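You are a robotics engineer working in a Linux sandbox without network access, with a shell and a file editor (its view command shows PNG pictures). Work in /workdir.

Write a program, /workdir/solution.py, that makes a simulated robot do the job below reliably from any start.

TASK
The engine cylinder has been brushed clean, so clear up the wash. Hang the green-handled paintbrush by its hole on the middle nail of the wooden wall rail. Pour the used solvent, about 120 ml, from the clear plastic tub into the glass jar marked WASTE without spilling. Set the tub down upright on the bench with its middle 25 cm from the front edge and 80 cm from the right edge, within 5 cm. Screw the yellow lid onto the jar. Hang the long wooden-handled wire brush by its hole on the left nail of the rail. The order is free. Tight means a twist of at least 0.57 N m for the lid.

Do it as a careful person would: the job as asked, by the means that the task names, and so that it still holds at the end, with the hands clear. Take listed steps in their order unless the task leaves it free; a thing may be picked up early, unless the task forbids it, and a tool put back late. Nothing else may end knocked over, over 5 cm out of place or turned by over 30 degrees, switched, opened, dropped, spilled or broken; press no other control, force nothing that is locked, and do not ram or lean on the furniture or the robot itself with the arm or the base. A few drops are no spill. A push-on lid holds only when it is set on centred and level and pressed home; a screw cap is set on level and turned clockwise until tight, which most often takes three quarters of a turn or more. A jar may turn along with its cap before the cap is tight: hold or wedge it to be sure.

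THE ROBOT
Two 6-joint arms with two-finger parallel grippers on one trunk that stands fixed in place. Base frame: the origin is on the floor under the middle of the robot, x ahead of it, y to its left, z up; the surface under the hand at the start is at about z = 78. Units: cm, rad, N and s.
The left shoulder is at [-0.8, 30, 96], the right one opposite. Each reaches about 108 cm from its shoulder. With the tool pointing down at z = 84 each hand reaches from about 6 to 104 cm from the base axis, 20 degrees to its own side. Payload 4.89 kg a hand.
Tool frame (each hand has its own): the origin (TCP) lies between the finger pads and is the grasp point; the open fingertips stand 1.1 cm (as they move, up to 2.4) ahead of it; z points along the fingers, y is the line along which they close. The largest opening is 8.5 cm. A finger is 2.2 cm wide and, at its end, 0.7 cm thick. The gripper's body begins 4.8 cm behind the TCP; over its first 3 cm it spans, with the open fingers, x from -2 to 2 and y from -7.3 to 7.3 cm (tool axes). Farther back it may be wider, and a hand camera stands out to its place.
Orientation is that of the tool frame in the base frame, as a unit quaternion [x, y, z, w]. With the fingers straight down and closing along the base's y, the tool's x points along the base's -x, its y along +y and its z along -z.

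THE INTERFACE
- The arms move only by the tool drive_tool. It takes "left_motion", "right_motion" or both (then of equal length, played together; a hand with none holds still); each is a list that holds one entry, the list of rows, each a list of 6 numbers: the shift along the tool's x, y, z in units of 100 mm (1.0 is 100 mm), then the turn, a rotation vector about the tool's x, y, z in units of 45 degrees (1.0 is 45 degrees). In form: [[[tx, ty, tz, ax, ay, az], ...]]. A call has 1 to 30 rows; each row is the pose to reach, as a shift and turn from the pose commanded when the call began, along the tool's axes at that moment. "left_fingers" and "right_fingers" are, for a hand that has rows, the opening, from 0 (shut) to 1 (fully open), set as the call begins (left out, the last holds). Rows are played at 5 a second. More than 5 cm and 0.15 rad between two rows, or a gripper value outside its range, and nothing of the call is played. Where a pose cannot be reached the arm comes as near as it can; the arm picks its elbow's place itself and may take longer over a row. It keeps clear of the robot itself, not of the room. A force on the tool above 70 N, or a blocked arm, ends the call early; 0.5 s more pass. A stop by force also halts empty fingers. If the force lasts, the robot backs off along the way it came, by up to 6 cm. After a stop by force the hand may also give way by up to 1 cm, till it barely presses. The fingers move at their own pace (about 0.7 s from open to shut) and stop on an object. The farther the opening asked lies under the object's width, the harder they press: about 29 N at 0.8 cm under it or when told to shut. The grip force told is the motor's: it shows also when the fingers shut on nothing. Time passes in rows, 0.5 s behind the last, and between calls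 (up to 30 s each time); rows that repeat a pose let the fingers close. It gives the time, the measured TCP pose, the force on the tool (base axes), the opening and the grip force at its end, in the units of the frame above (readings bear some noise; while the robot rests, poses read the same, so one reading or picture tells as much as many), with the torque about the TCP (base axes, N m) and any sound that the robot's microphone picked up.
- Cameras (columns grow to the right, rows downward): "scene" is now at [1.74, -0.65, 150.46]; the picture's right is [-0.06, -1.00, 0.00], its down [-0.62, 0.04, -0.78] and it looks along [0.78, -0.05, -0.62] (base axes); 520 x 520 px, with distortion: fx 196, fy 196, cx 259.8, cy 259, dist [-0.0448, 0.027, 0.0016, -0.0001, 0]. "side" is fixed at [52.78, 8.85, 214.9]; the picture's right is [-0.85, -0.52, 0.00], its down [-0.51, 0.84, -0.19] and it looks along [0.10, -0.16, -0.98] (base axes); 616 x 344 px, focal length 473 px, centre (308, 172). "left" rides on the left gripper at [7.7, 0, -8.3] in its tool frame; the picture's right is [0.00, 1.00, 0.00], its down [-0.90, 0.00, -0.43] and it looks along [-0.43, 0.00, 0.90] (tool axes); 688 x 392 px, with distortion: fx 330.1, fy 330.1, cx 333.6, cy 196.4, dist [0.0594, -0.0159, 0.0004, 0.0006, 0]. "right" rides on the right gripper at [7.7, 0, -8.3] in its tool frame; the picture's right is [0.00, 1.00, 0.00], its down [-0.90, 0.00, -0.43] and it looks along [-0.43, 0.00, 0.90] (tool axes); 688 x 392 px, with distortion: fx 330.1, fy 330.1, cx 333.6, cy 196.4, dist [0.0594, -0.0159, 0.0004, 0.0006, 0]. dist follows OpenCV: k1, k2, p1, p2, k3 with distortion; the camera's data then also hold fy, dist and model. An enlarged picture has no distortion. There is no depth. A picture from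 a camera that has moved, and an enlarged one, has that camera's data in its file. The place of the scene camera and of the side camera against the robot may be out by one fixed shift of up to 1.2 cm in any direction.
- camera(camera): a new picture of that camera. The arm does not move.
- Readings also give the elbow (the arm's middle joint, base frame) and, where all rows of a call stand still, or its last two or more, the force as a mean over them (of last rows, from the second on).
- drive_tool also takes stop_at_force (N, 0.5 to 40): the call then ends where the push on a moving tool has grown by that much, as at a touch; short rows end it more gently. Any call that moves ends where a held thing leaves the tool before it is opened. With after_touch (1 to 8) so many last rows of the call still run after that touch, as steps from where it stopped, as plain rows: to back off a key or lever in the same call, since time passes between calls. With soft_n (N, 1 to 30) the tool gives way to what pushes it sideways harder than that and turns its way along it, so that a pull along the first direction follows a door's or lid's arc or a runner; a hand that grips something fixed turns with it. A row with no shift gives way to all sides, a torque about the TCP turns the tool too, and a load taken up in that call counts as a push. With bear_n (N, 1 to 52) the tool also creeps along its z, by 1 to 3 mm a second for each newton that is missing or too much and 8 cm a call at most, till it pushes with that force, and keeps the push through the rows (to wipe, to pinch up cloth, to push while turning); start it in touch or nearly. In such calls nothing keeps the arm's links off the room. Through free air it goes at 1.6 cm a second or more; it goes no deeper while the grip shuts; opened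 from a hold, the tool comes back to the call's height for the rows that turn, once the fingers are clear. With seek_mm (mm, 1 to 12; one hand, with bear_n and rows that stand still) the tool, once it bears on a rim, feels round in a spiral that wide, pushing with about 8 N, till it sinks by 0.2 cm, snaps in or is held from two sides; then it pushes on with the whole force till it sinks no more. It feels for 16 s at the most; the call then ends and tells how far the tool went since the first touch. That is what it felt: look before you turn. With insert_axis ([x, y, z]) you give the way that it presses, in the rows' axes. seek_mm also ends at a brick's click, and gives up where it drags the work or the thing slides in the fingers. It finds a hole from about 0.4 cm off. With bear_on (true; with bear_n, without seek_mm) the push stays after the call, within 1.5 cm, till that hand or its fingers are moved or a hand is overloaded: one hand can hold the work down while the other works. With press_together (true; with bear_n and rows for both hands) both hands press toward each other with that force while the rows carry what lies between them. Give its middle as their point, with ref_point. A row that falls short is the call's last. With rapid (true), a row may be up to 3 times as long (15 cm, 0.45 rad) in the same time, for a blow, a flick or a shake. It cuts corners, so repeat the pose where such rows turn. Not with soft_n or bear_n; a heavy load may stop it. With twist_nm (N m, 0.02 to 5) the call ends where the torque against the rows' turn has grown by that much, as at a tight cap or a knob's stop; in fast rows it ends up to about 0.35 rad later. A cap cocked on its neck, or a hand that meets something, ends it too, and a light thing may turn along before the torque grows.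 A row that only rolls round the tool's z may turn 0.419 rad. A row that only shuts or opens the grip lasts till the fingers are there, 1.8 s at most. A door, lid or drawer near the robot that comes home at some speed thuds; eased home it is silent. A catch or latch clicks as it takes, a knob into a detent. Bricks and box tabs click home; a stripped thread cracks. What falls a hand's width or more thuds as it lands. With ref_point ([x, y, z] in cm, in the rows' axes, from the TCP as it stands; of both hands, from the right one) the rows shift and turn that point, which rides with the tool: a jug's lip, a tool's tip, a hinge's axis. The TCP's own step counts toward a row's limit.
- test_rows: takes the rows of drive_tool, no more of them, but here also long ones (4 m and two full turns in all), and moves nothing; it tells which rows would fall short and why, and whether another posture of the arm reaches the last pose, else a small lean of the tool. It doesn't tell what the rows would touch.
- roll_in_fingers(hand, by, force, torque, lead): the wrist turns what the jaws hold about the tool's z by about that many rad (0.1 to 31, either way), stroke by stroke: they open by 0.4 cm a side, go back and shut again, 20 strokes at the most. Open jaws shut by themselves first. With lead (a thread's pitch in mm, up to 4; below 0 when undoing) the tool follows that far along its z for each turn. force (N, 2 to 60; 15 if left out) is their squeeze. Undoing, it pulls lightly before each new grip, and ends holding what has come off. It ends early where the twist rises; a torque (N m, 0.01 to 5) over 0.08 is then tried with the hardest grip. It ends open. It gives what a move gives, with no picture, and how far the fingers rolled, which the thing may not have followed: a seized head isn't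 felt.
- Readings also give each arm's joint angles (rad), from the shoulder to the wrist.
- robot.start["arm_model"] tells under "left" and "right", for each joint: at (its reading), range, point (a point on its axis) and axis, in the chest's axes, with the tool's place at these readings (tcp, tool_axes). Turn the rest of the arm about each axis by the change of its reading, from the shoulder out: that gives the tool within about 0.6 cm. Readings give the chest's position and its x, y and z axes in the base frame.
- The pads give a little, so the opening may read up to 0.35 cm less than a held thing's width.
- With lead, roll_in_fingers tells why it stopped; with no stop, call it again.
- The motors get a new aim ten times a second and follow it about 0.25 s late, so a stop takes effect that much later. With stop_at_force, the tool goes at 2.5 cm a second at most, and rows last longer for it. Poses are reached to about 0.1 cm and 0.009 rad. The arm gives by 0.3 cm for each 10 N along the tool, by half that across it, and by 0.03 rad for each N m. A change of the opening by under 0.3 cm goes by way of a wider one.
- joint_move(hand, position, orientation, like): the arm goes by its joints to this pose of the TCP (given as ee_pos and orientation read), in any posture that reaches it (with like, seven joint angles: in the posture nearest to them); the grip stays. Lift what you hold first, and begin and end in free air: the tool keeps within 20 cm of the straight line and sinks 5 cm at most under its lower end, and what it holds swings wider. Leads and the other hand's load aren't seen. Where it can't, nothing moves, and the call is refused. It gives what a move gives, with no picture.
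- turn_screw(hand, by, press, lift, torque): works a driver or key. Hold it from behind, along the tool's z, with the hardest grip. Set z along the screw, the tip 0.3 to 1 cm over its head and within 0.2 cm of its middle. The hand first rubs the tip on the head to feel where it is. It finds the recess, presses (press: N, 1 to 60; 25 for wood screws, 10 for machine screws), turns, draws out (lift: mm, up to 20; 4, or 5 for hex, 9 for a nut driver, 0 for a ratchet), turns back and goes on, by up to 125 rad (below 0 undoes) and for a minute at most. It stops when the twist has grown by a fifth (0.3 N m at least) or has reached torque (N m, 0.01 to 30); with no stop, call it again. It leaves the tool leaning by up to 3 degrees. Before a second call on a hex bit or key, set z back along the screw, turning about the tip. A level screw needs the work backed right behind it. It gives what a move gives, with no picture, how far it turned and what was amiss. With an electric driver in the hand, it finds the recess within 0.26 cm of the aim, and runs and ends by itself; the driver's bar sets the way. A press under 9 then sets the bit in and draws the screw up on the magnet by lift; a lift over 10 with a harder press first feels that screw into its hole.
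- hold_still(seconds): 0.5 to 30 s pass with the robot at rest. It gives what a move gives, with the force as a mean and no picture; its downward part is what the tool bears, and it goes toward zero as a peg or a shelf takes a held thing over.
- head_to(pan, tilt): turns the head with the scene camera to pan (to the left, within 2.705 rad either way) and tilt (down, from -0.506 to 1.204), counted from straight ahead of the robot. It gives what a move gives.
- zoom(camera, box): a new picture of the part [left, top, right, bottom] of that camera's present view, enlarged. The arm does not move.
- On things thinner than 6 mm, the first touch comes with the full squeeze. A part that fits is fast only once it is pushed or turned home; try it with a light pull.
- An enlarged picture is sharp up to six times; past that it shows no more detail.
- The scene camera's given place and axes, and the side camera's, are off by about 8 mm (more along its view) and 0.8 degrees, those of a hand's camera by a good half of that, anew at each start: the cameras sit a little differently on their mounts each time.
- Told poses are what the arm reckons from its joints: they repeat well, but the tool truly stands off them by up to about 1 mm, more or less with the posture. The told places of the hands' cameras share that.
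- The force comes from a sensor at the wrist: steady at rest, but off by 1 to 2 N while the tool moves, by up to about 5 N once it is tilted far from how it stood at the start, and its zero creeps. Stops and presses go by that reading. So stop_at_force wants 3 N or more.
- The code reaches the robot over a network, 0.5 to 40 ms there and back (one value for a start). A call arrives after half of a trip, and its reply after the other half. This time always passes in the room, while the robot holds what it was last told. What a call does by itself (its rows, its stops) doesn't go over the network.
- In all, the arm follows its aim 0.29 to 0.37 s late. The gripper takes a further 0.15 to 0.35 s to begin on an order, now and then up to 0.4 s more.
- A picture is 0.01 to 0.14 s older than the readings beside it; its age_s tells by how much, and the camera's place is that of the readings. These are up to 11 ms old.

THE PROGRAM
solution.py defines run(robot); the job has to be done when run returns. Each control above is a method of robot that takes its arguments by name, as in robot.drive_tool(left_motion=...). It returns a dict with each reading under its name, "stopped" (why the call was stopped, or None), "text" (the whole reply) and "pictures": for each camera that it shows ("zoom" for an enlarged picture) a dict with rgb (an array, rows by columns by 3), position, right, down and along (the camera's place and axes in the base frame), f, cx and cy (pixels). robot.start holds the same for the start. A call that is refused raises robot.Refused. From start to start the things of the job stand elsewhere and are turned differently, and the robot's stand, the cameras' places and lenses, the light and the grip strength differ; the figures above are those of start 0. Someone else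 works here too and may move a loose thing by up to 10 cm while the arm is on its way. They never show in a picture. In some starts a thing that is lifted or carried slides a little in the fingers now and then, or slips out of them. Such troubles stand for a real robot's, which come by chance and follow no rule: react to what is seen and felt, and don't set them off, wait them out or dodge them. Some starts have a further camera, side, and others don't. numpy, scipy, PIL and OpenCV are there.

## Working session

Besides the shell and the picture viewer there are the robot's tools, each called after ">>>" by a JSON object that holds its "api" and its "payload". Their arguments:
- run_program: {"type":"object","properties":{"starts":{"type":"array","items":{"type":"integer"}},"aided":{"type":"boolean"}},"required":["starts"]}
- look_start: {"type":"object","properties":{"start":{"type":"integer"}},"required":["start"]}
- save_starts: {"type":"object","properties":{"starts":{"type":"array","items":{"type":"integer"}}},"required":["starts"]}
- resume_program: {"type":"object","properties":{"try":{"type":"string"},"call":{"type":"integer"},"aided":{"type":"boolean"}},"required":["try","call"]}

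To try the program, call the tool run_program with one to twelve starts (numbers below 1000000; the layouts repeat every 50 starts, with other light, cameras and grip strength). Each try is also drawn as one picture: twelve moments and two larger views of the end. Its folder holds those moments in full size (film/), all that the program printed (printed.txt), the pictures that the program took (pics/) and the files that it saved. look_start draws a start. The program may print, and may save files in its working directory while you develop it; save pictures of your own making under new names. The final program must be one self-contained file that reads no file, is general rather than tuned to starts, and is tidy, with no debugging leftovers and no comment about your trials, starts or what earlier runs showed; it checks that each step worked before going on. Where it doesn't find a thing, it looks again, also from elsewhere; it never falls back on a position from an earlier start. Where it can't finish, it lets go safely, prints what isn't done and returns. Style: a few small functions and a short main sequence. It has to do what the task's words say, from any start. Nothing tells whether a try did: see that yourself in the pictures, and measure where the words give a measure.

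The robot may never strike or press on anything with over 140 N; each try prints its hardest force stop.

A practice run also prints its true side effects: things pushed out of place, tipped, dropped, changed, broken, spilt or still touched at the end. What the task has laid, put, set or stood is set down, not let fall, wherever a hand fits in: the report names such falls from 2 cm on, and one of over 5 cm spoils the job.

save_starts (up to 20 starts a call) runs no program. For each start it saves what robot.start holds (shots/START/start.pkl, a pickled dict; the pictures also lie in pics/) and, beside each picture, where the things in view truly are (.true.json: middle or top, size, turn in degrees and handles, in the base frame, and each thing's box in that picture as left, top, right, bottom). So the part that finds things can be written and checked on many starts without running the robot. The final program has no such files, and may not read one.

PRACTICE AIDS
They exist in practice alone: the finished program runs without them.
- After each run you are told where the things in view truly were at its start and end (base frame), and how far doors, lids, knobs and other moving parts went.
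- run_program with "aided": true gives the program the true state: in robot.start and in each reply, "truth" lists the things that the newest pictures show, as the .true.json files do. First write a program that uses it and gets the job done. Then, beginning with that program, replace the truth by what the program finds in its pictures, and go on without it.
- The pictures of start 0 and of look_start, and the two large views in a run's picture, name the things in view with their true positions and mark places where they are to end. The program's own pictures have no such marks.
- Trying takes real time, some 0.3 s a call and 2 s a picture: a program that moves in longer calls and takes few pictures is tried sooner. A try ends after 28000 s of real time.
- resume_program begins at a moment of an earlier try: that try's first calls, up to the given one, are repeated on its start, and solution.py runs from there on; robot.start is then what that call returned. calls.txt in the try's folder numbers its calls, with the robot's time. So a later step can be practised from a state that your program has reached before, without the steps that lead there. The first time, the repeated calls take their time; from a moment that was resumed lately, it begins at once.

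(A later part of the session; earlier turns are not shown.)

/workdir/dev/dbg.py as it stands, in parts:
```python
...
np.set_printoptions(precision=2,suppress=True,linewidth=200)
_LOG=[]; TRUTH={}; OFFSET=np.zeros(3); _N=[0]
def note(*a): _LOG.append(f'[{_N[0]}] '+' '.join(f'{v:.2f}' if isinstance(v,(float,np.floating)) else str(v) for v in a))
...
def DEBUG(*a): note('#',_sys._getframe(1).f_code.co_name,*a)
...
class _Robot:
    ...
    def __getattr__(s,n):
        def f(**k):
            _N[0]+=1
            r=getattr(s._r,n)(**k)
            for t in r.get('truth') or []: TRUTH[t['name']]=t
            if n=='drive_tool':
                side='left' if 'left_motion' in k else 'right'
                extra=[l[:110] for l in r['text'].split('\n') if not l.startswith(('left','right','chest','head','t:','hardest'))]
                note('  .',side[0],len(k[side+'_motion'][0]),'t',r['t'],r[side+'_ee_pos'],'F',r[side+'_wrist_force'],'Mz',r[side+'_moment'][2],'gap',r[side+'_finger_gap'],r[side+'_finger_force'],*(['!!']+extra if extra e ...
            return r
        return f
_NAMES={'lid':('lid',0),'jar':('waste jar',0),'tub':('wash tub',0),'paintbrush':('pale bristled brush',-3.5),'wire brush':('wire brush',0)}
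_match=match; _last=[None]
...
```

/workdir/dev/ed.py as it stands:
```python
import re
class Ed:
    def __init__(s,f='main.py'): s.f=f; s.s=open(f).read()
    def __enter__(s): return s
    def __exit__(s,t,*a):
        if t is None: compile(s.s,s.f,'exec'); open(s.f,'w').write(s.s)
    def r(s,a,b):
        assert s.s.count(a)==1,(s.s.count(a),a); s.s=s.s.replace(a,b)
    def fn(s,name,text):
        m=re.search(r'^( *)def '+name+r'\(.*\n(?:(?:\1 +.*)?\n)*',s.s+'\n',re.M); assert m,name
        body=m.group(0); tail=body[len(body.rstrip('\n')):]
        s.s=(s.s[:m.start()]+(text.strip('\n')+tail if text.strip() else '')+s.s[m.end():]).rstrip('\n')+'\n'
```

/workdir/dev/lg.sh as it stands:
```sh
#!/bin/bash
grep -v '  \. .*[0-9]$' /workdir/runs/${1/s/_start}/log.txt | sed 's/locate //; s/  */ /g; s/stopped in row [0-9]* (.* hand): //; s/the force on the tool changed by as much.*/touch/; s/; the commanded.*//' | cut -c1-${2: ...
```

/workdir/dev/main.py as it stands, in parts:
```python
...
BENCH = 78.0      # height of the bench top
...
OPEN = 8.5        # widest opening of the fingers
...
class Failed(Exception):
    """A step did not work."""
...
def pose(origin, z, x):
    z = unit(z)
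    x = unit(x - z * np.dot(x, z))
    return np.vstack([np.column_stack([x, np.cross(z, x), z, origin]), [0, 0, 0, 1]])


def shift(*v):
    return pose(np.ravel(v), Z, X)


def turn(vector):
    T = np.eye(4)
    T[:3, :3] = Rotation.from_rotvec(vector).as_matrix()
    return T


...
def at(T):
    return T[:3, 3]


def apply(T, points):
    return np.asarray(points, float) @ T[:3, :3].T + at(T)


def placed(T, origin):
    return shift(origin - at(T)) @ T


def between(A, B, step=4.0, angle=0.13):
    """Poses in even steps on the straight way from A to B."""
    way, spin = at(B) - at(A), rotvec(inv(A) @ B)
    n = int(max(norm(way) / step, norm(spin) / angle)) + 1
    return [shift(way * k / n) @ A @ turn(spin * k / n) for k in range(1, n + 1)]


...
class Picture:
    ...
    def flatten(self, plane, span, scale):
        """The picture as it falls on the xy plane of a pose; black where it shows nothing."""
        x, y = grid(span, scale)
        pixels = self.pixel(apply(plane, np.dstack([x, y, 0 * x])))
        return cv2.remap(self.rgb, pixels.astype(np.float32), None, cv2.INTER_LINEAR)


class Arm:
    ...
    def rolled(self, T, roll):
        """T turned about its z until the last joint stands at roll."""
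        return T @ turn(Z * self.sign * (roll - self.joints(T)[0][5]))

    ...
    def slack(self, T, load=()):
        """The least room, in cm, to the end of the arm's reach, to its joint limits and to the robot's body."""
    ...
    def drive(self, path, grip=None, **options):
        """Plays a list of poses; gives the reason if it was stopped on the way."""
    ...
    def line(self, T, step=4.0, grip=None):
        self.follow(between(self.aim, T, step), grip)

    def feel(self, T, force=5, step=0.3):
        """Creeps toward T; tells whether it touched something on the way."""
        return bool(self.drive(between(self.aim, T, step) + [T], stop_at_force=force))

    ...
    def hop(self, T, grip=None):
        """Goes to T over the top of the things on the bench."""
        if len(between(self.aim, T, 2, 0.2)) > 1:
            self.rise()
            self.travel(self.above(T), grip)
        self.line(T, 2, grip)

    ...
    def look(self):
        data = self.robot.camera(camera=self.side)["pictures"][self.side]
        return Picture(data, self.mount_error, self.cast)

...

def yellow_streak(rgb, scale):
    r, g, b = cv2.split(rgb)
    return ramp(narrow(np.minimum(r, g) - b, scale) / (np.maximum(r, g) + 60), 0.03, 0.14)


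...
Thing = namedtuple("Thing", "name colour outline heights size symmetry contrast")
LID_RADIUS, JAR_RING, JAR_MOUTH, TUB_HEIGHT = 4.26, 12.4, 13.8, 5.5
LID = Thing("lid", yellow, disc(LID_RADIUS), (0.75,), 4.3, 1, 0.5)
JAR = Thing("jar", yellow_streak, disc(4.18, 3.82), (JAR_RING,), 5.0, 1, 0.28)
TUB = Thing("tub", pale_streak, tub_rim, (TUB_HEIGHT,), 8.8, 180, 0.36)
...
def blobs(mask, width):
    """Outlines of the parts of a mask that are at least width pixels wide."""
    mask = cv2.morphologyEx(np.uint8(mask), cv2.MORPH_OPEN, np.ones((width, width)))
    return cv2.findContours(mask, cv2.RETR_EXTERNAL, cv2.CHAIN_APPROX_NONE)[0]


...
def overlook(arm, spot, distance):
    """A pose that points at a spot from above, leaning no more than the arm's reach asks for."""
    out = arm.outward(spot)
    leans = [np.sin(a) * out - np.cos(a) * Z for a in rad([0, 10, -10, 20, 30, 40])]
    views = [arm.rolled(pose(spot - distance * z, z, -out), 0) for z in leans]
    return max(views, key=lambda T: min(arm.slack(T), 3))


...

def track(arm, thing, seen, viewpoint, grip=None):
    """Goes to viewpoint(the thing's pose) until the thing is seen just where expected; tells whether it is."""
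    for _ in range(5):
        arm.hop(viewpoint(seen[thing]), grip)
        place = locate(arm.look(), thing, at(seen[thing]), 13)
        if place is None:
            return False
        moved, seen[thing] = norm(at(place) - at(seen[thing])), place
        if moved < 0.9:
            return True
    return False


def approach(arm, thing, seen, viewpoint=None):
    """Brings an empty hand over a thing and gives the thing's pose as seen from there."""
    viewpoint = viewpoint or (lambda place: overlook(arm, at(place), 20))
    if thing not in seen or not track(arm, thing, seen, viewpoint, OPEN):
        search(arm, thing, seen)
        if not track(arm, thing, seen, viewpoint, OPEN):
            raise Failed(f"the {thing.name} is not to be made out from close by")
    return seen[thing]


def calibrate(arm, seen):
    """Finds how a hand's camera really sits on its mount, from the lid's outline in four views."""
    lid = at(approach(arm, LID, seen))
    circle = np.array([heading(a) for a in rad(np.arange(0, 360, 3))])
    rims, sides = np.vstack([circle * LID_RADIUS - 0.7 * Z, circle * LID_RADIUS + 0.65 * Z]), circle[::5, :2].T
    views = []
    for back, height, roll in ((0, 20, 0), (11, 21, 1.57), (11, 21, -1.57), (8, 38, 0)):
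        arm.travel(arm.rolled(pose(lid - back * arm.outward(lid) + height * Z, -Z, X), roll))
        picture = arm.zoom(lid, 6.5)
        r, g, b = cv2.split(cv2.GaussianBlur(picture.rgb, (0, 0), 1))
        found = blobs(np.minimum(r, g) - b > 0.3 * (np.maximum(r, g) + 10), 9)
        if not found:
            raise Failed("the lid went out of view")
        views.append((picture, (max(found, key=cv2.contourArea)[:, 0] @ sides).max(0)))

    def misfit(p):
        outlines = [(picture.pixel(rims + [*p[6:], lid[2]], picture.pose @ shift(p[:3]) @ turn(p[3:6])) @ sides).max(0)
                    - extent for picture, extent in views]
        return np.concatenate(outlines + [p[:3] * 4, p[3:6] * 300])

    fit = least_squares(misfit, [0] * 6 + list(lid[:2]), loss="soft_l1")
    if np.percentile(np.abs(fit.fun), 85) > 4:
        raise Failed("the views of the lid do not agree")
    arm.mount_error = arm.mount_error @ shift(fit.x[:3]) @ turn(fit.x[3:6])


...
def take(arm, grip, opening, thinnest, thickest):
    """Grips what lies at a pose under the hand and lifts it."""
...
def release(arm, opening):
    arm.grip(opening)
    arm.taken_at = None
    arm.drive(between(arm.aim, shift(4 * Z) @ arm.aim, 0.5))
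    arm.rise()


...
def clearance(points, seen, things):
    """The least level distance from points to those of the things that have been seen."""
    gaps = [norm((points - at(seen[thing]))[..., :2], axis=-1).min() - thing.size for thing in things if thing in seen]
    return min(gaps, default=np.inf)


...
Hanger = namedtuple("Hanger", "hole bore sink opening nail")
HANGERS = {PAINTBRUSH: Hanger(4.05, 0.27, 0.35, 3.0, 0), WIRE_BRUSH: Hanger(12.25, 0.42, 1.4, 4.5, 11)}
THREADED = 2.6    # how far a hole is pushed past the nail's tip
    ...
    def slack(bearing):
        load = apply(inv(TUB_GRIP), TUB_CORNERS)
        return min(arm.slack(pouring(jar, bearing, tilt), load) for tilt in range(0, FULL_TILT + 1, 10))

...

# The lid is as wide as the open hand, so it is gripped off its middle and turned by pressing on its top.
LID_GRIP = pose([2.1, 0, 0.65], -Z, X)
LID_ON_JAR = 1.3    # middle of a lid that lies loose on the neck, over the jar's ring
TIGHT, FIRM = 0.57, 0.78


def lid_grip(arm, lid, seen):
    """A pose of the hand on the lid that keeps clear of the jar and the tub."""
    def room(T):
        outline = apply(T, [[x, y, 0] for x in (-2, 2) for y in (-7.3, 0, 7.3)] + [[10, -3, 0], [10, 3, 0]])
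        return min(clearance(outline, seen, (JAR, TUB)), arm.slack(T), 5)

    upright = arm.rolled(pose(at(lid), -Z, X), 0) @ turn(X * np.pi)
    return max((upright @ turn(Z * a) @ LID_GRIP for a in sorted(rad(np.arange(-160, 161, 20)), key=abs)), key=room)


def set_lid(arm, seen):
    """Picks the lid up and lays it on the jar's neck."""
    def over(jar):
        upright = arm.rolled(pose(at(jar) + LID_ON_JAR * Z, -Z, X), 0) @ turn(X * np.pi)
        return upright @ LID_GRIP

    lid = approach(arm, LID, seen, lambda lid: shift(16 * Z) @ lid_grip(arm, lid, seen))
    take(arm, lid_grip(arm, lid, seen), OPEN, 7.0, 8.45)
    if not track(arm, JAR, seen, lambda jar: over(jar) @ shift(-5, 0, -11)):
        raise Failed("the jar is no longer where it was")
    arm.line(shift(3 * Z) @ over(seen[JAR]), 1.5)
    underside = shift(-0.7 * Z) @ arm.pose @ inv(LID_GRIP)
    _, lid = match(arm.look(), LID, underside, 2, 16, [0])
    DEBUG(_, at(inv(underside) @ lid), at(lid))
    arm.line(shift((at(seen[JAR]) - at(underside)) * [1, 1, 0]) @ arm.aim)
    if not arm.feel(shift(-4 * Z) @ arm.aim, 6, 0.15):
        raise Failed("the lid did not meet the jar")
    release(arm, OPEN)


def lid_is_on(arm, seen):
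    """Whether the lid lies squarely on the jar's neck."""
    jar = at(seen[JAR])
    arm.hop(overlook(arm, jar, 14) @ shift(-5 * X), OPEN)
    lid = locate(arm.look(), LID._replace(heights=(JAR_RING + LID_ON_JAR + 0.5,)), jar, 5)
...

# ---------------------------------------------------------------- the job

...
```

```bash
cd /workdir/dev; ./lg.sh 023s0 200 | grep -v 'touch$' | head -50
```

```text
[2] start [ 54.73 -25.26 95.36] lid [56.7, -25.1, 94.7] 1 jar [56.9, -25.2, 84.9] 0 gap 8.16
[5] touch (0.35, 0) [ 55.27 -25.31 93.26] lid [57.3, -25.2, 92.6] 1 jar [56.9, -25.2, 84.9] 0 gap 8.16
[6] . r 3 t 467.80 [55.09, -25.06, 92.4] F [-0.4, 0.2, 0.6] Mz 0.02 gap 8.16 28.70 !! the right tool went since the first touch: [-0.19, 0.21, -0.85] it sank and bears again, or is held from two sides
[7] seek [ 55.09 -25.06 92.4 ] lid [57.1, -25.0, 91.7] 0 jar [57.1, -25.0, 84.9] 0 gap 8.16
[10] lifted [ 55.66 -26.38 93.43] lid [57.1, -25.0, 92.8] 0 jar [57.0, -25.0, 84.9] 0 gap 8.16
[13] touch (0, -0.4) [ 54.94 -25.36 93.23] lid [56.9, -25.2, 92.5] 0 jar [57.0, -25.0, 84.9] 0 gap 8.16
[14] . r 3 t 483.80 [54.79, -25.34, 92.42] F [-0.4, -0.1, -0.1] Mz 0.02 gap 8.16 28.70 !! the right tool went since the first touch: [-0.2, 0.07, -0.8] it sank and bears again, or is held from two sid
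[15] seek [ 54.79 -25.34 92.42] lid [56.8, -25.2, 91.7] 0 jar [56.8, -25.2, 84.9] 0 gap 8.16
[18] lifted [ 55.34 -26.57 93.5 ] lid [56.8, -25.2, 92.8] 1 jar [56.5, -25.2, 84.9] 0 gap 8.16
[21] touch (-0.35, 0.2) [ 54.12 -25.03 93.29] lid [56.1, -24.9, 92.6] 0 jar [56.5, -25.2, 84.9] 0 gap 8.16
[22] . r 3 t 501.90 [54.34, -25.05, 92.46] F [0.0, 0.1, 0.4] Mz 0.00 gap 8.16 28.10 !! the right tool went since the first touch: [0.21, -0.01, -0.82] it sank and bears again, or is held from two side
[23] seek [ 54.34 -25.05 92.46] lid [56.4, -25.0, 91.8] 2 jar [56.4, -25.0, 84.9] 0 gap 8.16
[26] lifted [ 54.84 -26.35 93.53] lid [56.4, -25.0, 92.8] 1 jar [56.1, -25.0, 84.9] 0 gap 8.16
[29] touch (0.2, 0.2) [ 54.3 -24.85 93.28] lid [56.3, -24.7, 92.6] 0 jar [56.1, -25.0, 84.9] 0 gap 8.16
[30] . r 3 t 516.40 [54.09, -24.93, 92.43] F [-0.9, -0.1, 0.2] Mz 0.03 gap 8.16 27.70 !! the right tool went since the first touch: [-0.2, -0.09, -0.85] it sank and bears again, or is held from two si
[31] seek [ 54.09 -24.93 92.43] lid [56.1, -24.8, 91.7] 0 jar [56.1, -24.8, 84.9] 0 gap 8.16
[34] lifted [ 54.72 -26.19 93.47] lid [56.2, -24.8, 92.8] 1 jar [55.9, -24.8, 84.9] 0 gap 8.16
[34] cpu 0.45
```

```bash
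cd /workdir/dev; python - <<'EOF'
from ed import Ed
with Ed() as e:
    e.r('''(0.75,), 4.3, 1, 0.5)
''','''(1.4,), 4.3, 1, 0.5)
LID_ON_JAR = Thing("lid on the jar", yellow, LID.outline, (14.4,), 4.3, 1, 0.7)
''')
    e.r("circle * LID_RADIUS - 0.7 * Z, circle * LID_RADIUS + 0.65 * Z","circle * LID_RADIUS - 1.35 * Z, circle * LID_RADIUS")
    e.r("((0, 20, 0), (11, 21, 1.57), (11, 21, -1.57), (8, 38, 0))","((0, 20, 0), (11, 20, 1.57), (11, 20, -1.57), (8, 38, 0))")
    e.r("def track(arm, thing, seen, viewpoint, grip=None):","def track(arm, thing, seen, viewpoint=None, grip=None):")
    e.r("arm.hop(viewpoint(seen[thing]), grip)","arm.hop(viewpoint(seen[thing]) if viewpoint else overlook(arm, at(seen[thing]), 20), grip)")
    e.r("    viewpoint = viewpoint or (lambda place: overlook(arm, at(place), 20))\n","")
    a=e.s.index("# The lid is as wide"); b=e.s.index("# ---------------------------------------------------------------- the job")
    e.s=e.s[:a]+'''# The lid is as wide as the open hand, so it is gripped off its middle and turned by pressing on its top.
LID_GRIP = pose([2.1, 0, 0], -Z, X)
TIGHT, FIRM = 0.57, 0.78    # N m: the twist that is asked for, and the one to aim at
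BEARING = 57                # N: the push that keeps the fingers from slipping and the jar from turning


def lid_grip(arm, lid, roll=0):
    return arm.rolled(pose(lid, -Z, X), roll) @ shift(at(LID_GRIP))


def free_lid_grip(arm, lid, seen):
    """A pose of the hand on the lid that keeps clear of the jar and the tub."""
    def room(T):
        outline = apply(T, [[x, y, 0] for x in (-2, 2) for y in (-7.3, 0, 7.3)] + [[10, -3, 0], [10, 3, 0]])
        return min(clearance(outline, seen, (JAR, TUB)), arm.slack(T), 5)

    return max((lid_grip(arm, at(lid), roll) for roll in sorted(rad(np.arange(-160, 161, 20)), key=abs)), key=room)


def lid_slide(arm):
    """How far the held lid sits from its proper place along the tool's x, judged by its near edge."""
    underside = arm.pose @ shift(LID_RADIUS - LID_GRIP[0, 3], 0, 1.4)
    strip = tinged_yellow(arm.look().flatten(underside, 1.5, 40))[:, :][50:71].mean(0)
    return (np.argmax(strip < 0.5) - 60) / 40


def set_lid(arm, seen):
    """Picks the lid up and seats it on the jar's neck."""
    def seat(jar):
        return lid_grip(arm, [*jar[:2, 3], BENCH + LID_ON_JAR.heights[0]])

    approach(arm, JAR, seen)
    lid = approach(arm, LID, seen, lambda lid: shift(16 * Z) @ free_lid_grip(arm, lid, seen))
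    take(arm, free_lid_grip(arm, lid, seen), OPEN, 7.0, 8.45)
    if not track(arm, JAR, seen, lambda jar: seat(jar) @ shift(-5, 0, -11)):
        raise Failed("the jar is no longer where it was")
    slide = lid_slide(arm)
    DEBUG(slide, apply(inv(arm.pose), TRUTH['lid']['centre']) + [2.1, 0, -0.7] if TRUTH else '')
    if abs(slide) > 1:
        raise Failed("the lid has shifted in the fingers")
    seated = seat(seen[JAR]) @ shift(-slide * X)
    arm.line(shift(2.2 * Z) @ seated, 1.5)
    touched = arm.feel(shift(-1 * Z) @ seated, 4, 0.12)
    if arm.pose[2, 3] > seated[2, 3] + 0.4:
        arm.drive([arm.aim] * 3, bear_n=4, seek_mm=8)
        arm.aim = placed(arm.aim, at(arm.pose))
    if not touched or arm.pose[2, 3] > seated[2, 3] + 0.4:
        raise Failed("the lid did not go over the neck")
    seen[LID_ON_JAR] = arm.pose @ shift(slide * X) @ inv(LID_GRIP)
    release(arm, OPEN)


def bear_down(arm, rest):
    """Nudges the hand until it pushes straight down with BEARING."""
    for _ in range(7):
        excess = arm.force - rest - BEARING * Z
        if abs(excess[2]) < 3.5 and norm(excess[:2]) < 7:
            return
        arm.drive(between(arm.aim, shift(np.clip(excess * [0.008, 0.008, 0.025], -0.7, 0.7)) @ arm.aim, 0.2))


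def tighten(arm, lid):
    """Turns the lid clockwise under two fingertips; gives the greatest twist that it took."""
    start = arm.rolled(pose(at(lid) + 3.5 * Z, -Z, X), -2.9 * arm.sign)
    twist, stiff_turn = 0, 0
    for _ in range(3):
        arm.hop(start, 4.2)
        rest, no_twist, turned = arm.force, arm.moment[2], 0
        if not arm.feel(shift(-2.5 * Z) @ start, 6, 0.15):
            raise Failed("the fingers did not meet the lid")
        while turned < 5.6 and twist < FIRM and stiff_turn < 0.4:
            bear_down(arm, rest)
            step = 0.05 if twist > 0.2 else 0.2
            arm.drive([arm.aim @ turn(Z * step * part) for part in (0.5, 1)])
            turned, stiff_turn = turned + step, stiff_turn + step * (twist > 0.35)
            twist = max(twist, arm.moment[2] - no_twist)
        arm.drive(between(arm.aim, shift(4 * Z) @ arm.aim, 0.3))
        if turned < 5.6:
            break
    DEBUG(twist, turned, stiff_turn)
    return twist


def close_jar(arms, seen):
    arm = arms[0]
    if LID_ON_JAR not in seen or not track(arm, LID_ON_JAR, seen, grip=OPEN):
        set_lid(arm, seen)
    twist = tighten(arm, approach(arm, LID_ON_JAR, seen))
    if twist < TIGHT + 0.05:
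        raise Failed(f"the lid took a twist of only {twist:.2f} N m")


'''+e.s[b:]
    e.r("[:, :][50:71]","[50:71]")
    e.r('''        r, g, b = cv2.split(cv2.GaussianBlur(picture.rgb, (0, 0), 1))
        found = blobs(np.minimum(r, g) - b > 0.3 * (np.maximum(r, g) + 10), 9)''','''        found = blobs(tinged_yellow(picture.rgb), 9)''')
    e.r('''def yellow_streak(''','''def tinged_yellow(rgb):
    """Yellow of any brightness, so also the lid's shaded side."""
    r, g, b = cv2.split(cv2.GaussianBlur(rgb, (0, 0), 1))
    return np.minimum(r, g) - b > 0.3 * (np.maximum(r, g) + 10)


def yellow_streak(''')
    e.r("Hanger(12.25, 0.42,","Hanger(12.25, 0.44,")
with Ed('dbg.py') as e:
    e.r("_NAMES={","_NAMES={'lid on the jar':('lid',0),")
    e.r("            for t in r.get('truth') or []: TRUTH[t['name']]=t","""            for t in r.get('truth') or []:
                o=TRUTH.get(t['name'])
                if t['name']=='lid' and t['size'][0]<7: continue
                if o and 'centre' in t and norm(np.subtract(t['centre'],o['centre']))>0.8:
                    note('~',t['name'],t['centre'],t['yaw'],t.get('tilt'),*[('inhand',apply(inv(P),t['centre'])) for P in _P.values() if norm(at(P)-t['centre'])<12])
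                TRUTH[t['name']]=t
            if 'left_ee_pos' in r:
                for sd in ('left','right'): _P[sd]=shift(r[sd+'_ee_pos'])@turn(Rotation.from_quat(r[sd+'_orientation']).as_rotvec())""")
    e.r("_LOG=[];","_LOG=[]; _P={};")
EOF
cat main.py dbg.py > ../solution.py
```

```text
(no output)
```

>>> {"api": "run_program", "payload": {"starts": [3,4,12,22,31,15,35,7], "aided": true}}

```text
start 3: the program ran to its end; ended at 613 s after 260 calls; force stops 0; side effects: none; picture: runs/024_start3/film.png
truly, at the start (base frame, cm): pale bristled brush middle [84.3, -7.4, 84.1], turned 54.0 degrees; middle nail top [104.5, 13.0, 130.4], turned -90.0 degrees; wash tub middle [89.7, -7.8, 80.7], turned -144.0 degrees; waste jar middle [51.8, -26.9, 84.9], turned 26.0 degrees; wash bench top [67.3, 15.0, 78.0], turned -90.0 degrees; wire brush middle [68.5, 42.2, 80.0], turned -106.0 degrees; left nail top [104.5, 24.0, 130.4], turned -90.0 degrees
truly, at the end (base frame, cm): pale bristled brush middle [105.1, 13.0, 122.7], turned -178.0 degrees; middle nail top [104.5, 13.0, 130.4], turned -90.0 degrees; wash tub middle [51.8, 14.9, 80.7], turned -180.0 degrees; waste jar middle [51.9, -27.0, 84.9], turned 24.0 degrees; wash bench top [67.3, 15.0, 78.0], turned -90.0 degrees; wire brush middle [105.1, 24.1, 117.7], turned 175.0 degrees; left nail top [104.5, 24.0, 130.4], turned -90.0 degrees; vice jaw middle [26.9, -54.0, 85.0], slid to 0.0 (shut 0.0, open 8.0); lid middle [51.9, -27.0, 91.4], turned -14.0 degrees
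truly, parts that move: vice jaw slides from 0 (shut) to 80 (open) mm: 0 at the start, 0 to 0 on the way, 0 at the end; vice screw bar turns from 0 (shut) to 200 (open) degrees: 0 at the start, 0 to 0 on the way, 0 at the end; degreaser spray trigger turns from 0 (shut) to 20 (open) degrees: -0 at the start, -0 to -0 on the way, -0 at the end
The wash is cleared up.

start 4: the program ran to its end; ended at 617 s after 273 calls; force stops 0; side effects: waste jar/cap is still touched; picture: runs/024_start4/film.png
truly, at the start (base frame, cm): pale bristled brush middle [84.3, -17.4, 84.1], turned 54.0 degrees; middle nail top [104.5, 3.0, 130.4], turned -90.0 degrees; wash tub middle [89.7, -17.8, 80.7], turned -144.0 degrees; waste jar middle [58.1, -15.2, 84.9], turned 90.0 degrees; wash bench top [67.3, 5.0, 78.0], turned -90.0 degrees; wire brush middle [58.8, 37.2, 80.0], turned -6.0 degrees; left nail top [104.5, 14.0, 130.4], turned -90.0 degrees
truly, at the end (base frame, cm): pale bristled brush middle [104.9, 3.1, 122.7], turned 170.0 degrees; middle nail top [104.5, 3.0, 130.4], turned -90.0 degrees; wash tub middle [51.9, 5.3, 80.7], turned -180.0 degrees; waste jar middle [58.1, -15.1, 84.9], turned 87.0 degrees; wash bench top [67.3, 5.0, 78.0], turned -90.0 degrees; wire brush middle [105.2, 14.1, 117.7], turned 172.0 degrees; left nail top [104.5, 14.0, 130.4], turned -90.0 degrees; lid middle [58.1, -15.1, 91.4], turned 12.0 degrees; rusty flat bar middle [81.8, -14.1, 78.5], turned -152.0 degrees; cylinder barrel middle [87.1, -1.4, 84.3], turned -90.0 degrees; sponge middle [85.0, -45.0, 79.6]; gear axle middle [98.3, -26.8, 84.8], turned -90.0 degrees; rag middle [65.7, -55.2, 78.3], its own corners [[54.7, -45.2, 78.3], [55.5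, -65.6, 78.3], [76.1, -64.9, 78.3], [75.3, -44.4, 78.4]], 100% lying open; cluster gear middle [98.3, -26.8, 82.3], turned -90.0 degrees
truly, parts that move: vice jaw slides from 0 (shut) to 80 (open) mm: 0 at the start, 0 to 0 on the way, 0 at the end; top spares chest drawer slides from 0 (shut) to 315 (open) mm: 0 at the start, 0 to 0 on the way, 0 at the end
Could not clear the right hand: the right arm did not get through (stopped in row 3 (right hand): the held thing left the tool; the commanded pose is 
The wash is cleared up.

start 12: the program ran to its end; ended at 670 s after 297 calls; force stops 0; side effects: waste jar/cap is still touched; picture: runs/024_start12/film.png
truly, at the start (base frame, cm): pale bristled brush middle [84.3, -27.4, 84.1], turned 54.0 degrees; middle nail top [104.5, -7.0, 130.4], turned -90.0 degrees; wash tub middle [89.7, -27.8, 80.7], turned -144.0 degrees; waste jar middle [55.9, -47.4, 84.9], turned -81.0 degrees; wash bench top [67.3, -5.0, 78.0], turned -90.0 degrees; wire brush middle [68.8, 27.3, 80.0], turned -7.0 degrees; left nail top [104.5, 4.0, 130.4], turned -90.0 degrees
truly, at the end (base frame, cm): pale bristled brush middle [104.5, -7.1, 122.8], turned -167.0 degrees; middle nail top [104.5, -7.0, 130.4], turned -90.0 degrees; wash tub middle [52.2, -5.4, 80.7], turned 180.0 degrees; waste jar middle [56.0, -47.4, 84.9], turned -84.0 degrees; wash bench top [67.3, -5.0, 78.0], turned -90.0 degrees; wire brush middle [62.9, 34.6, 79.8], turned -1.0 degrees; left nail top [104.5, 4.0, 130.4], turned -90.0 degrees; lid middle [56.0, -47.4, 91.4], turned -10.0 degrees; rag middle [65.8, -65.2, 78.3], its own corners [[54.7, -55.2, 78.3], [55.6, -75.6, 78.3], [76.1, -74.8, 78.3], [75.3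, -54.4, 78.4]], 100% lying open; sponge middle [85.0, -55.0, 79.6]; rusty flat bar middle [81.8, -24.0, 78.5], turned -152.0 degrees; empty oil can middle [87.0, -65.0, 87.3], turned 10.0 degrees; funnel middle [84.0, -78.0, 84.2], turned -90.0 degrees; parts scale tare button middle [54.9, 59.5, 79.9], slid to -0.0 (shut 0.0, open 0.2)
truly, parts that move: parts scale tare button slides from 0 (shut) to 2 (open) mm: -0 at the start, -0 to -0 on the way, -0 at the end; vice jaw slides from 0 (shut) to 80 (open) mm: 0 at the start, 0 to 0 on the way, 0 at the end; vice screw bar turns from 0 (shut) to 200 (open) degrees: 0 at the start, 0 to 0 on the way, 0 at the end
Trouble with the wire brush: the left arm did not get through (stopped in row 10 (left hand): the held thing left the tool; the commanded pose is now 
Trouble with the wire brush: the wire brush is not to be made out from close by
Trouble with the wire brush: the grip missed
Trouble with the wire brush: the grip missed
Could not clear the right hand: the right arm did not get through (stopped in row 3 (right hand): the held thing left the tool; the commanded pose is 
Not done: hanging the wire brush

start 22: the program ran to its end; ended at 703 s after 332 calls; force stops 0; side effects: none; picture: runs/024_start22/film.png
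truly, at the start (base frame, cm): pale bristled brush middle [79.3, -22.4, 84.1], turned 54.0 degrees; middle nail top [99.5, -2.0, 130.4], turned -90.0 degrees; wash tub middle [84.7, -22.8, 80.7], turned -144.0 degrees; waste jar middle [67.5, -4.2, 84.9], turned 47.0 degrees; wash bench top [62.2, 0.0, 78.0], turned -90.0 degrees; wire brush middle [57.0, 34.3, 80.0], turned -28.0 degrees; left nail top [99.5, 9.0, 130.4], turned -90.0 degrees
truly, at the end (base frame, cm): pale bristled brush middle [99.8, -2.1, 122.7], turned -165.0 degrees; middle nail top [99.5, -2.0, 130.4], turned -90.0 degrees; wash tub middle [47.1, 0.2, 80.7], turned 180.0 degrees; waste jar middle [67.6, -4.5, 84.9], turned -55.0 degrees; wash bench top [62.2, 0.0, 78.0], turned -90.0 degrees; wire brush middle [100.2, 8.8, 117.7], turned -174.0 degrees; left nail top [99.5, 9.0, 130.4], turned -90.0 degrees; lid middle [67.6, -4.5, 91.4], turned -67.0 degrees; cylinder barrel middle [82.1, -6.4, 84.3], turned -90.0 degrees; rusty flat bar middle [76.8, -19.0, 78.5], turned -152.0 degrees; smallest gear middle [78.0, 20.6, 82.5], turned -62.0 degrees; small gear middle [78.0, 20.6, 81.2], turned -85.0 degrees; large gear middle [78.1, 20.9, 79.9], turned -40.0 degrees; largest gear middle [77.5, 21.0, 78.6], turned -80.0 degrees; piston middle [91.1, 22.0, 81.9], turned -82.0 degrees; gear axle middle [93.3, -31.8, 84.8], turned -90.0 degrees
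truly, parts that move: parts scale tare button slides from 0 (shut) to 2 (open) mm: -0 at the start, -0 to -0 on the way, -0 at the end; vice jaw slides from 0 (shut) to 80 (open) mm: 0 at the start, 0 to 0 on the way, 0 at the end; top spares chest drawer slides from 0 (shut) to 315 (open) mm: 0 at the start, 0 to 0 on the way, 0 at the end
Trouble with the lid: the lid took a twist of only 0.56 N m
Could not clear the right hand: the right arm did not get through (stopped in row 3 (right hand): the held thing left the tool; the commanded pose is 
Trouble with the lid: the right arm did not get through (stopped in row 3 (right hand): the held thing left the tool; the commanded pose is now the me
Trouble with the lid: the lid took a twist of only 0.51 N m
Trouble with the lid: the lid took a twist of only 0.55 N m
Could not clear the right hand: the right arm did not get through (stopped in row 3 (right hand): the held thing left the tool; the commanded pose is 
Could not clear the right hand: the right arm did not get through (stopped in row 4 (right hand): the held thing left the tool; the commanded pose is 
Not done: screwing the lid on

start 31: the program ran to its end; ended at 547 s after 249 calls; force stops 0; side effects: waste jar/cap is still touched; picture: runs/024_start31/film.png
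truly, at the start (base frame, cm): pale bristled brush middle [79.3, -22.4, 84.1], turned 54.0 degrees; middle nail top [99.5, -2.0, 130.4], turned -90.0 degrees; wash tub middle [84.7, -22.8, 80.7], turned -144.0 degrees; waste jar middle [53.8, -19.8, 84.9], turned 5.0 degrees; wash bench top [62.2, 0.0, 78.0], turned -90.0 degrees; wire brush middle [35.6, 22.4, 80.0], turned -24.0 degrees; left nail top [99.5, 9.0, 130.4], turned -90.0 degrees
truly, at the end (base frame, cm): pale bristled brush middle [99.9, -2.1, 122.7], turned -171.0 degrees; middle nail top [99.5, -2.0, 130.4], turned -90.0 degrees; wash tub middle [46.9, 0.3, 80.7], turned -180.0 degrees; waste jar middle [53.8, -20.1, 84.9], turned 1.0 degrees; wash bench top [62.2, 0.0, 78.0], turned -90.0 degrees; wire brush middle [100.1, 8.8, 117.7], turned -171.0 degrees; left nail top [99.5, 9.0, 130.4], turned -90.0 degrees; lid middle [53.8, -20.1, 91.4], turned 16.0 degrees; rusty flat bar middle [76.8, -19.0, 78.5], turned -152.0 degrees; cylinder barrel middle [82.1, -6.4, 84.3], turned -90.0 degrees; sponge middle [80.0, -50.0, 79.6]; gear axle middle [93.3, -31.8, 84.8], turned -90.0 degrees; rag middle [60.7, -60.2, 78.3], its own corners [[49.7, -50.2, 78.3], [50.5, -70.6, 78.3], [71.1, -69.8, 78.3], [70.3, -49.4, 78.4]], 100% lying open; cluster gear middle [93.3, -31.8, 82.3], turned -90.0 degrees
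truly, parts that move: parts scale tare button slides from 0 (shut) to 2 (open) mm: -0 at the start, -0 to -0 on the way, -0 at the end; vice jaw slides from 0 (shut) to 80 (open) mm: 0 at the start, 0 to 0 on the way, 0 at the end; top spares chest drawer slides from 0 (shut) to 315 (open) mm: 0 at the start, 0 to 0 on the way, 0 at the end
Could not clear the right hand: the right arm did not get through (stopped in row 3 (right hand): the held thing left the tool; the commanded pose is 
The wash is cleared up.

start 15: the program ran to its end; ended at 564 s after 246 calls; force stops 0; side effects: none; picture: runs/024_start15/film.png
truly, at the start (base frame, cm): pale bristled brush middle [84.3, -22.4, 84.1], turned 54.0 degrees; middle nail top [104.5, -2.0, 130.4], turned -90.0 degrees; wash tub middle [89.7, -22.8, 80.7], turned -144.0 degrees; waste jar middle [65.7, -21.1, 84.9], turned 177.0 degrees; wash bench top [67.2, 0.0, 78.0], turned -90.0 degrees; wire brush middle [57.2, 23.2, 80.0], turned 27.0 degrees; left nail top [104.5, 9.0, 130.4], turned -90.0 degrees
truly, at the end (base frame, cm): pale bristled brush middle [104.9, -2.0, 122.7], turned 168.0 degrees; middle nail top [104.5, -2.0, 130.4], turned -90.0 degrees; wash tub middle [52.0, 0.0, 80.7], turned 180.0 degrees; waste jar middle [65.8, -20.9, 84.9], turned 165.0 degrees; wash bench top [67.2, 0.0, 78.0], turned -90.0 degrees; wire brush middle [105.1, 8.9, 117.7], turned -171.0 degrees; left nail top [104.5, 9.0, 130.4], turned -90.0 degrees; vice jaw middle [26.9, -69.0, 85.0], slid to 0.0 (shut 0.0, open 8.0)
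truly, parts that move: parts scale tare button slides from 0 (shut) to 2 (open) mm: -0 at the start, -0 to -0 on the way, -0 at the end; vice jaw slides from 0 (shut) to 80 (open) mm: 0 at the start, 0 to 0 on the way, 0 at the end; top spares chest drawer slides from 0 (shut) to 315 (open) mm: 0 at the start, 0 to 0 on the way, 0 at the end
The wash is cleared up.

start 35: the program ran to its end; ended at 536 s after 234 calls; force stops 0; side effects: none; picture: runs/024_start35/film.png
truly, at the start (base frame, cm): pale bristled brush middle [79.3, -22.4, 84.1], turned 54.0 degrees; middle nail top [99.5, -2.0, 130.4], turned -90.0 degrees; wash tub middle [84.7, -22.8, 80.7], turned -144.0 degrees; waste jar middle [57.8, -34.0, 84.9], turned -128.0 degrees; wash bench top [62.2, 0.0, 78.0], turned -90.0 degrees; wire brush middle [55.1, 37.3, 80.0], turned -99.0 degrees; left nail top [99.5, 9.0, 130.4], turned -90.0 degrees
truly, at the end (base frame, cm): pale bristled brush middle [99.7, -1.9, 122.8], turned 162.0 degrees; middle nail top [99.5, -2.0, 130.4], turned -90.0 degrees; wash tub middle [46.9, 0.2, 80.7], turned 180.0 degrees; waste jar middle [57.8, -33.9, 84.9], turned -131.0 degrees; wash bench top [62.2, 0.0, 78.0], turned -90.0 degrees; wire brush middle [100.3, 9.1, 117.7], turned 175.0 degrees; left nail top [99.5, 9.0, 130.4], turned -90.0 degrees; lid middle [57.8, -33.9, 91.4], turned -3.0 degrees; vice jaw middle [21.9, -69.0, 85.0], slid to 0.0 (shut 0.0, open 8.0)
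truly, parts that move: parts scale tare button slides from 0 (shut) to 2 (open) mm: -0 at the start, -0 to -0 on the way, -0 at the end; vice jaw slides from 0 (shut) to 80 (open) mm: 0 at the start, 0 to 0 on the way, 0 at the end; top spares chest drawer slides from 0 (shut) to 315 (open) mm: 0 at the start, 0 to 0 on the way, 0 at the end
The wash is cleared up.

start 7: the program ran to its end; ended at 549 s after 248 calls; force stops 0; side effects: waste jar/cap is still touched; picture: runs/024_start7/film.png
truly, at the start (base frame, cm): pale bristled brush middle [79.3, -22.4, 84.1], turned 54.0 degrees; middle nail top [99.5, -2.0, 130.4], turned -90.0 degrees; wash tub middle [84.7, -22.8, 80.7], turned -144.0 degrees; waste jar middle [51.8, -43.0, 84.9], turned 15.0 degrees; wash bench top [62.2, 0.0, 78.0], turned -90.0 degrees; wire brush middle [45.3, 26.2, 80.0], turned 65.0 degrees; left nail top [99.5, 9.0, 130.4], turned -90.0 degrees
truly, at the end (base frame, cm): pale bristled brush middle [99.6, -2.1, 122.8], turned -174.0 degrees; middle nail top [99.5, -2.0, 130.4], turned -90.0 degrees; wash tub middle [46.8, 0.2, 80.7], turned 180.0 degrees; waste jar middle [51.7, -43.1, 84.9], turned 10.0 degrees; wash bench top [62.2, 0.0, 78.0], turned -90.0 degrees; wire brush middle [99.9, 9.1, 117.7], turned 174.0 degrees; left nail top [99.5, 9.0, 130.4], turned -90.0 degrees; lid middle [51.7, -43.1, 91.4], turned -17.0 degrees; rag middle [60.7, -60.2, 78.3], its own corners [[49.7, -50.2, 78.3], [50.5, -70.6, 78.3], [71.1, -69.8, 78.3], [70.3, -49.4, 78.4]], 100% lying open; sponge middle [80.0, -50.0, 79.6]; rusty flat bar middle [76.8, -19.0, 78.5], turned -152.0 degrees; empty oil can middle [82.0, -60.0, 87.3], turned 10.0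 degrees; vice jaw middle [21.9, -69.0, 85.0], slid to 0.0 (shut 0.0, open 8.0); gear axle middle [93.3, -31.8, 84.8], turned -90.0 degrees
truly, parts that move: parts scale tare button slides from 0 (shut) to 2 (open) mm: -0 at the start, -0 to -0 on the way, -0 at the end; vice jaw slides from 0 (shut) to 80 (open) mm: 0 at the start, 0 to 0 on the way, 0 at the end; top spares chest drawer slides from 0 (shut) to 315 (open) mm: 0 at the start, 0 to 0 on the way, 0 at the end
Could not clear the right hand: the right arm did not get through (stopped in row 3 (right hand): the held thing left the tool; the commanded pose is 
The wash is cleared up.
```

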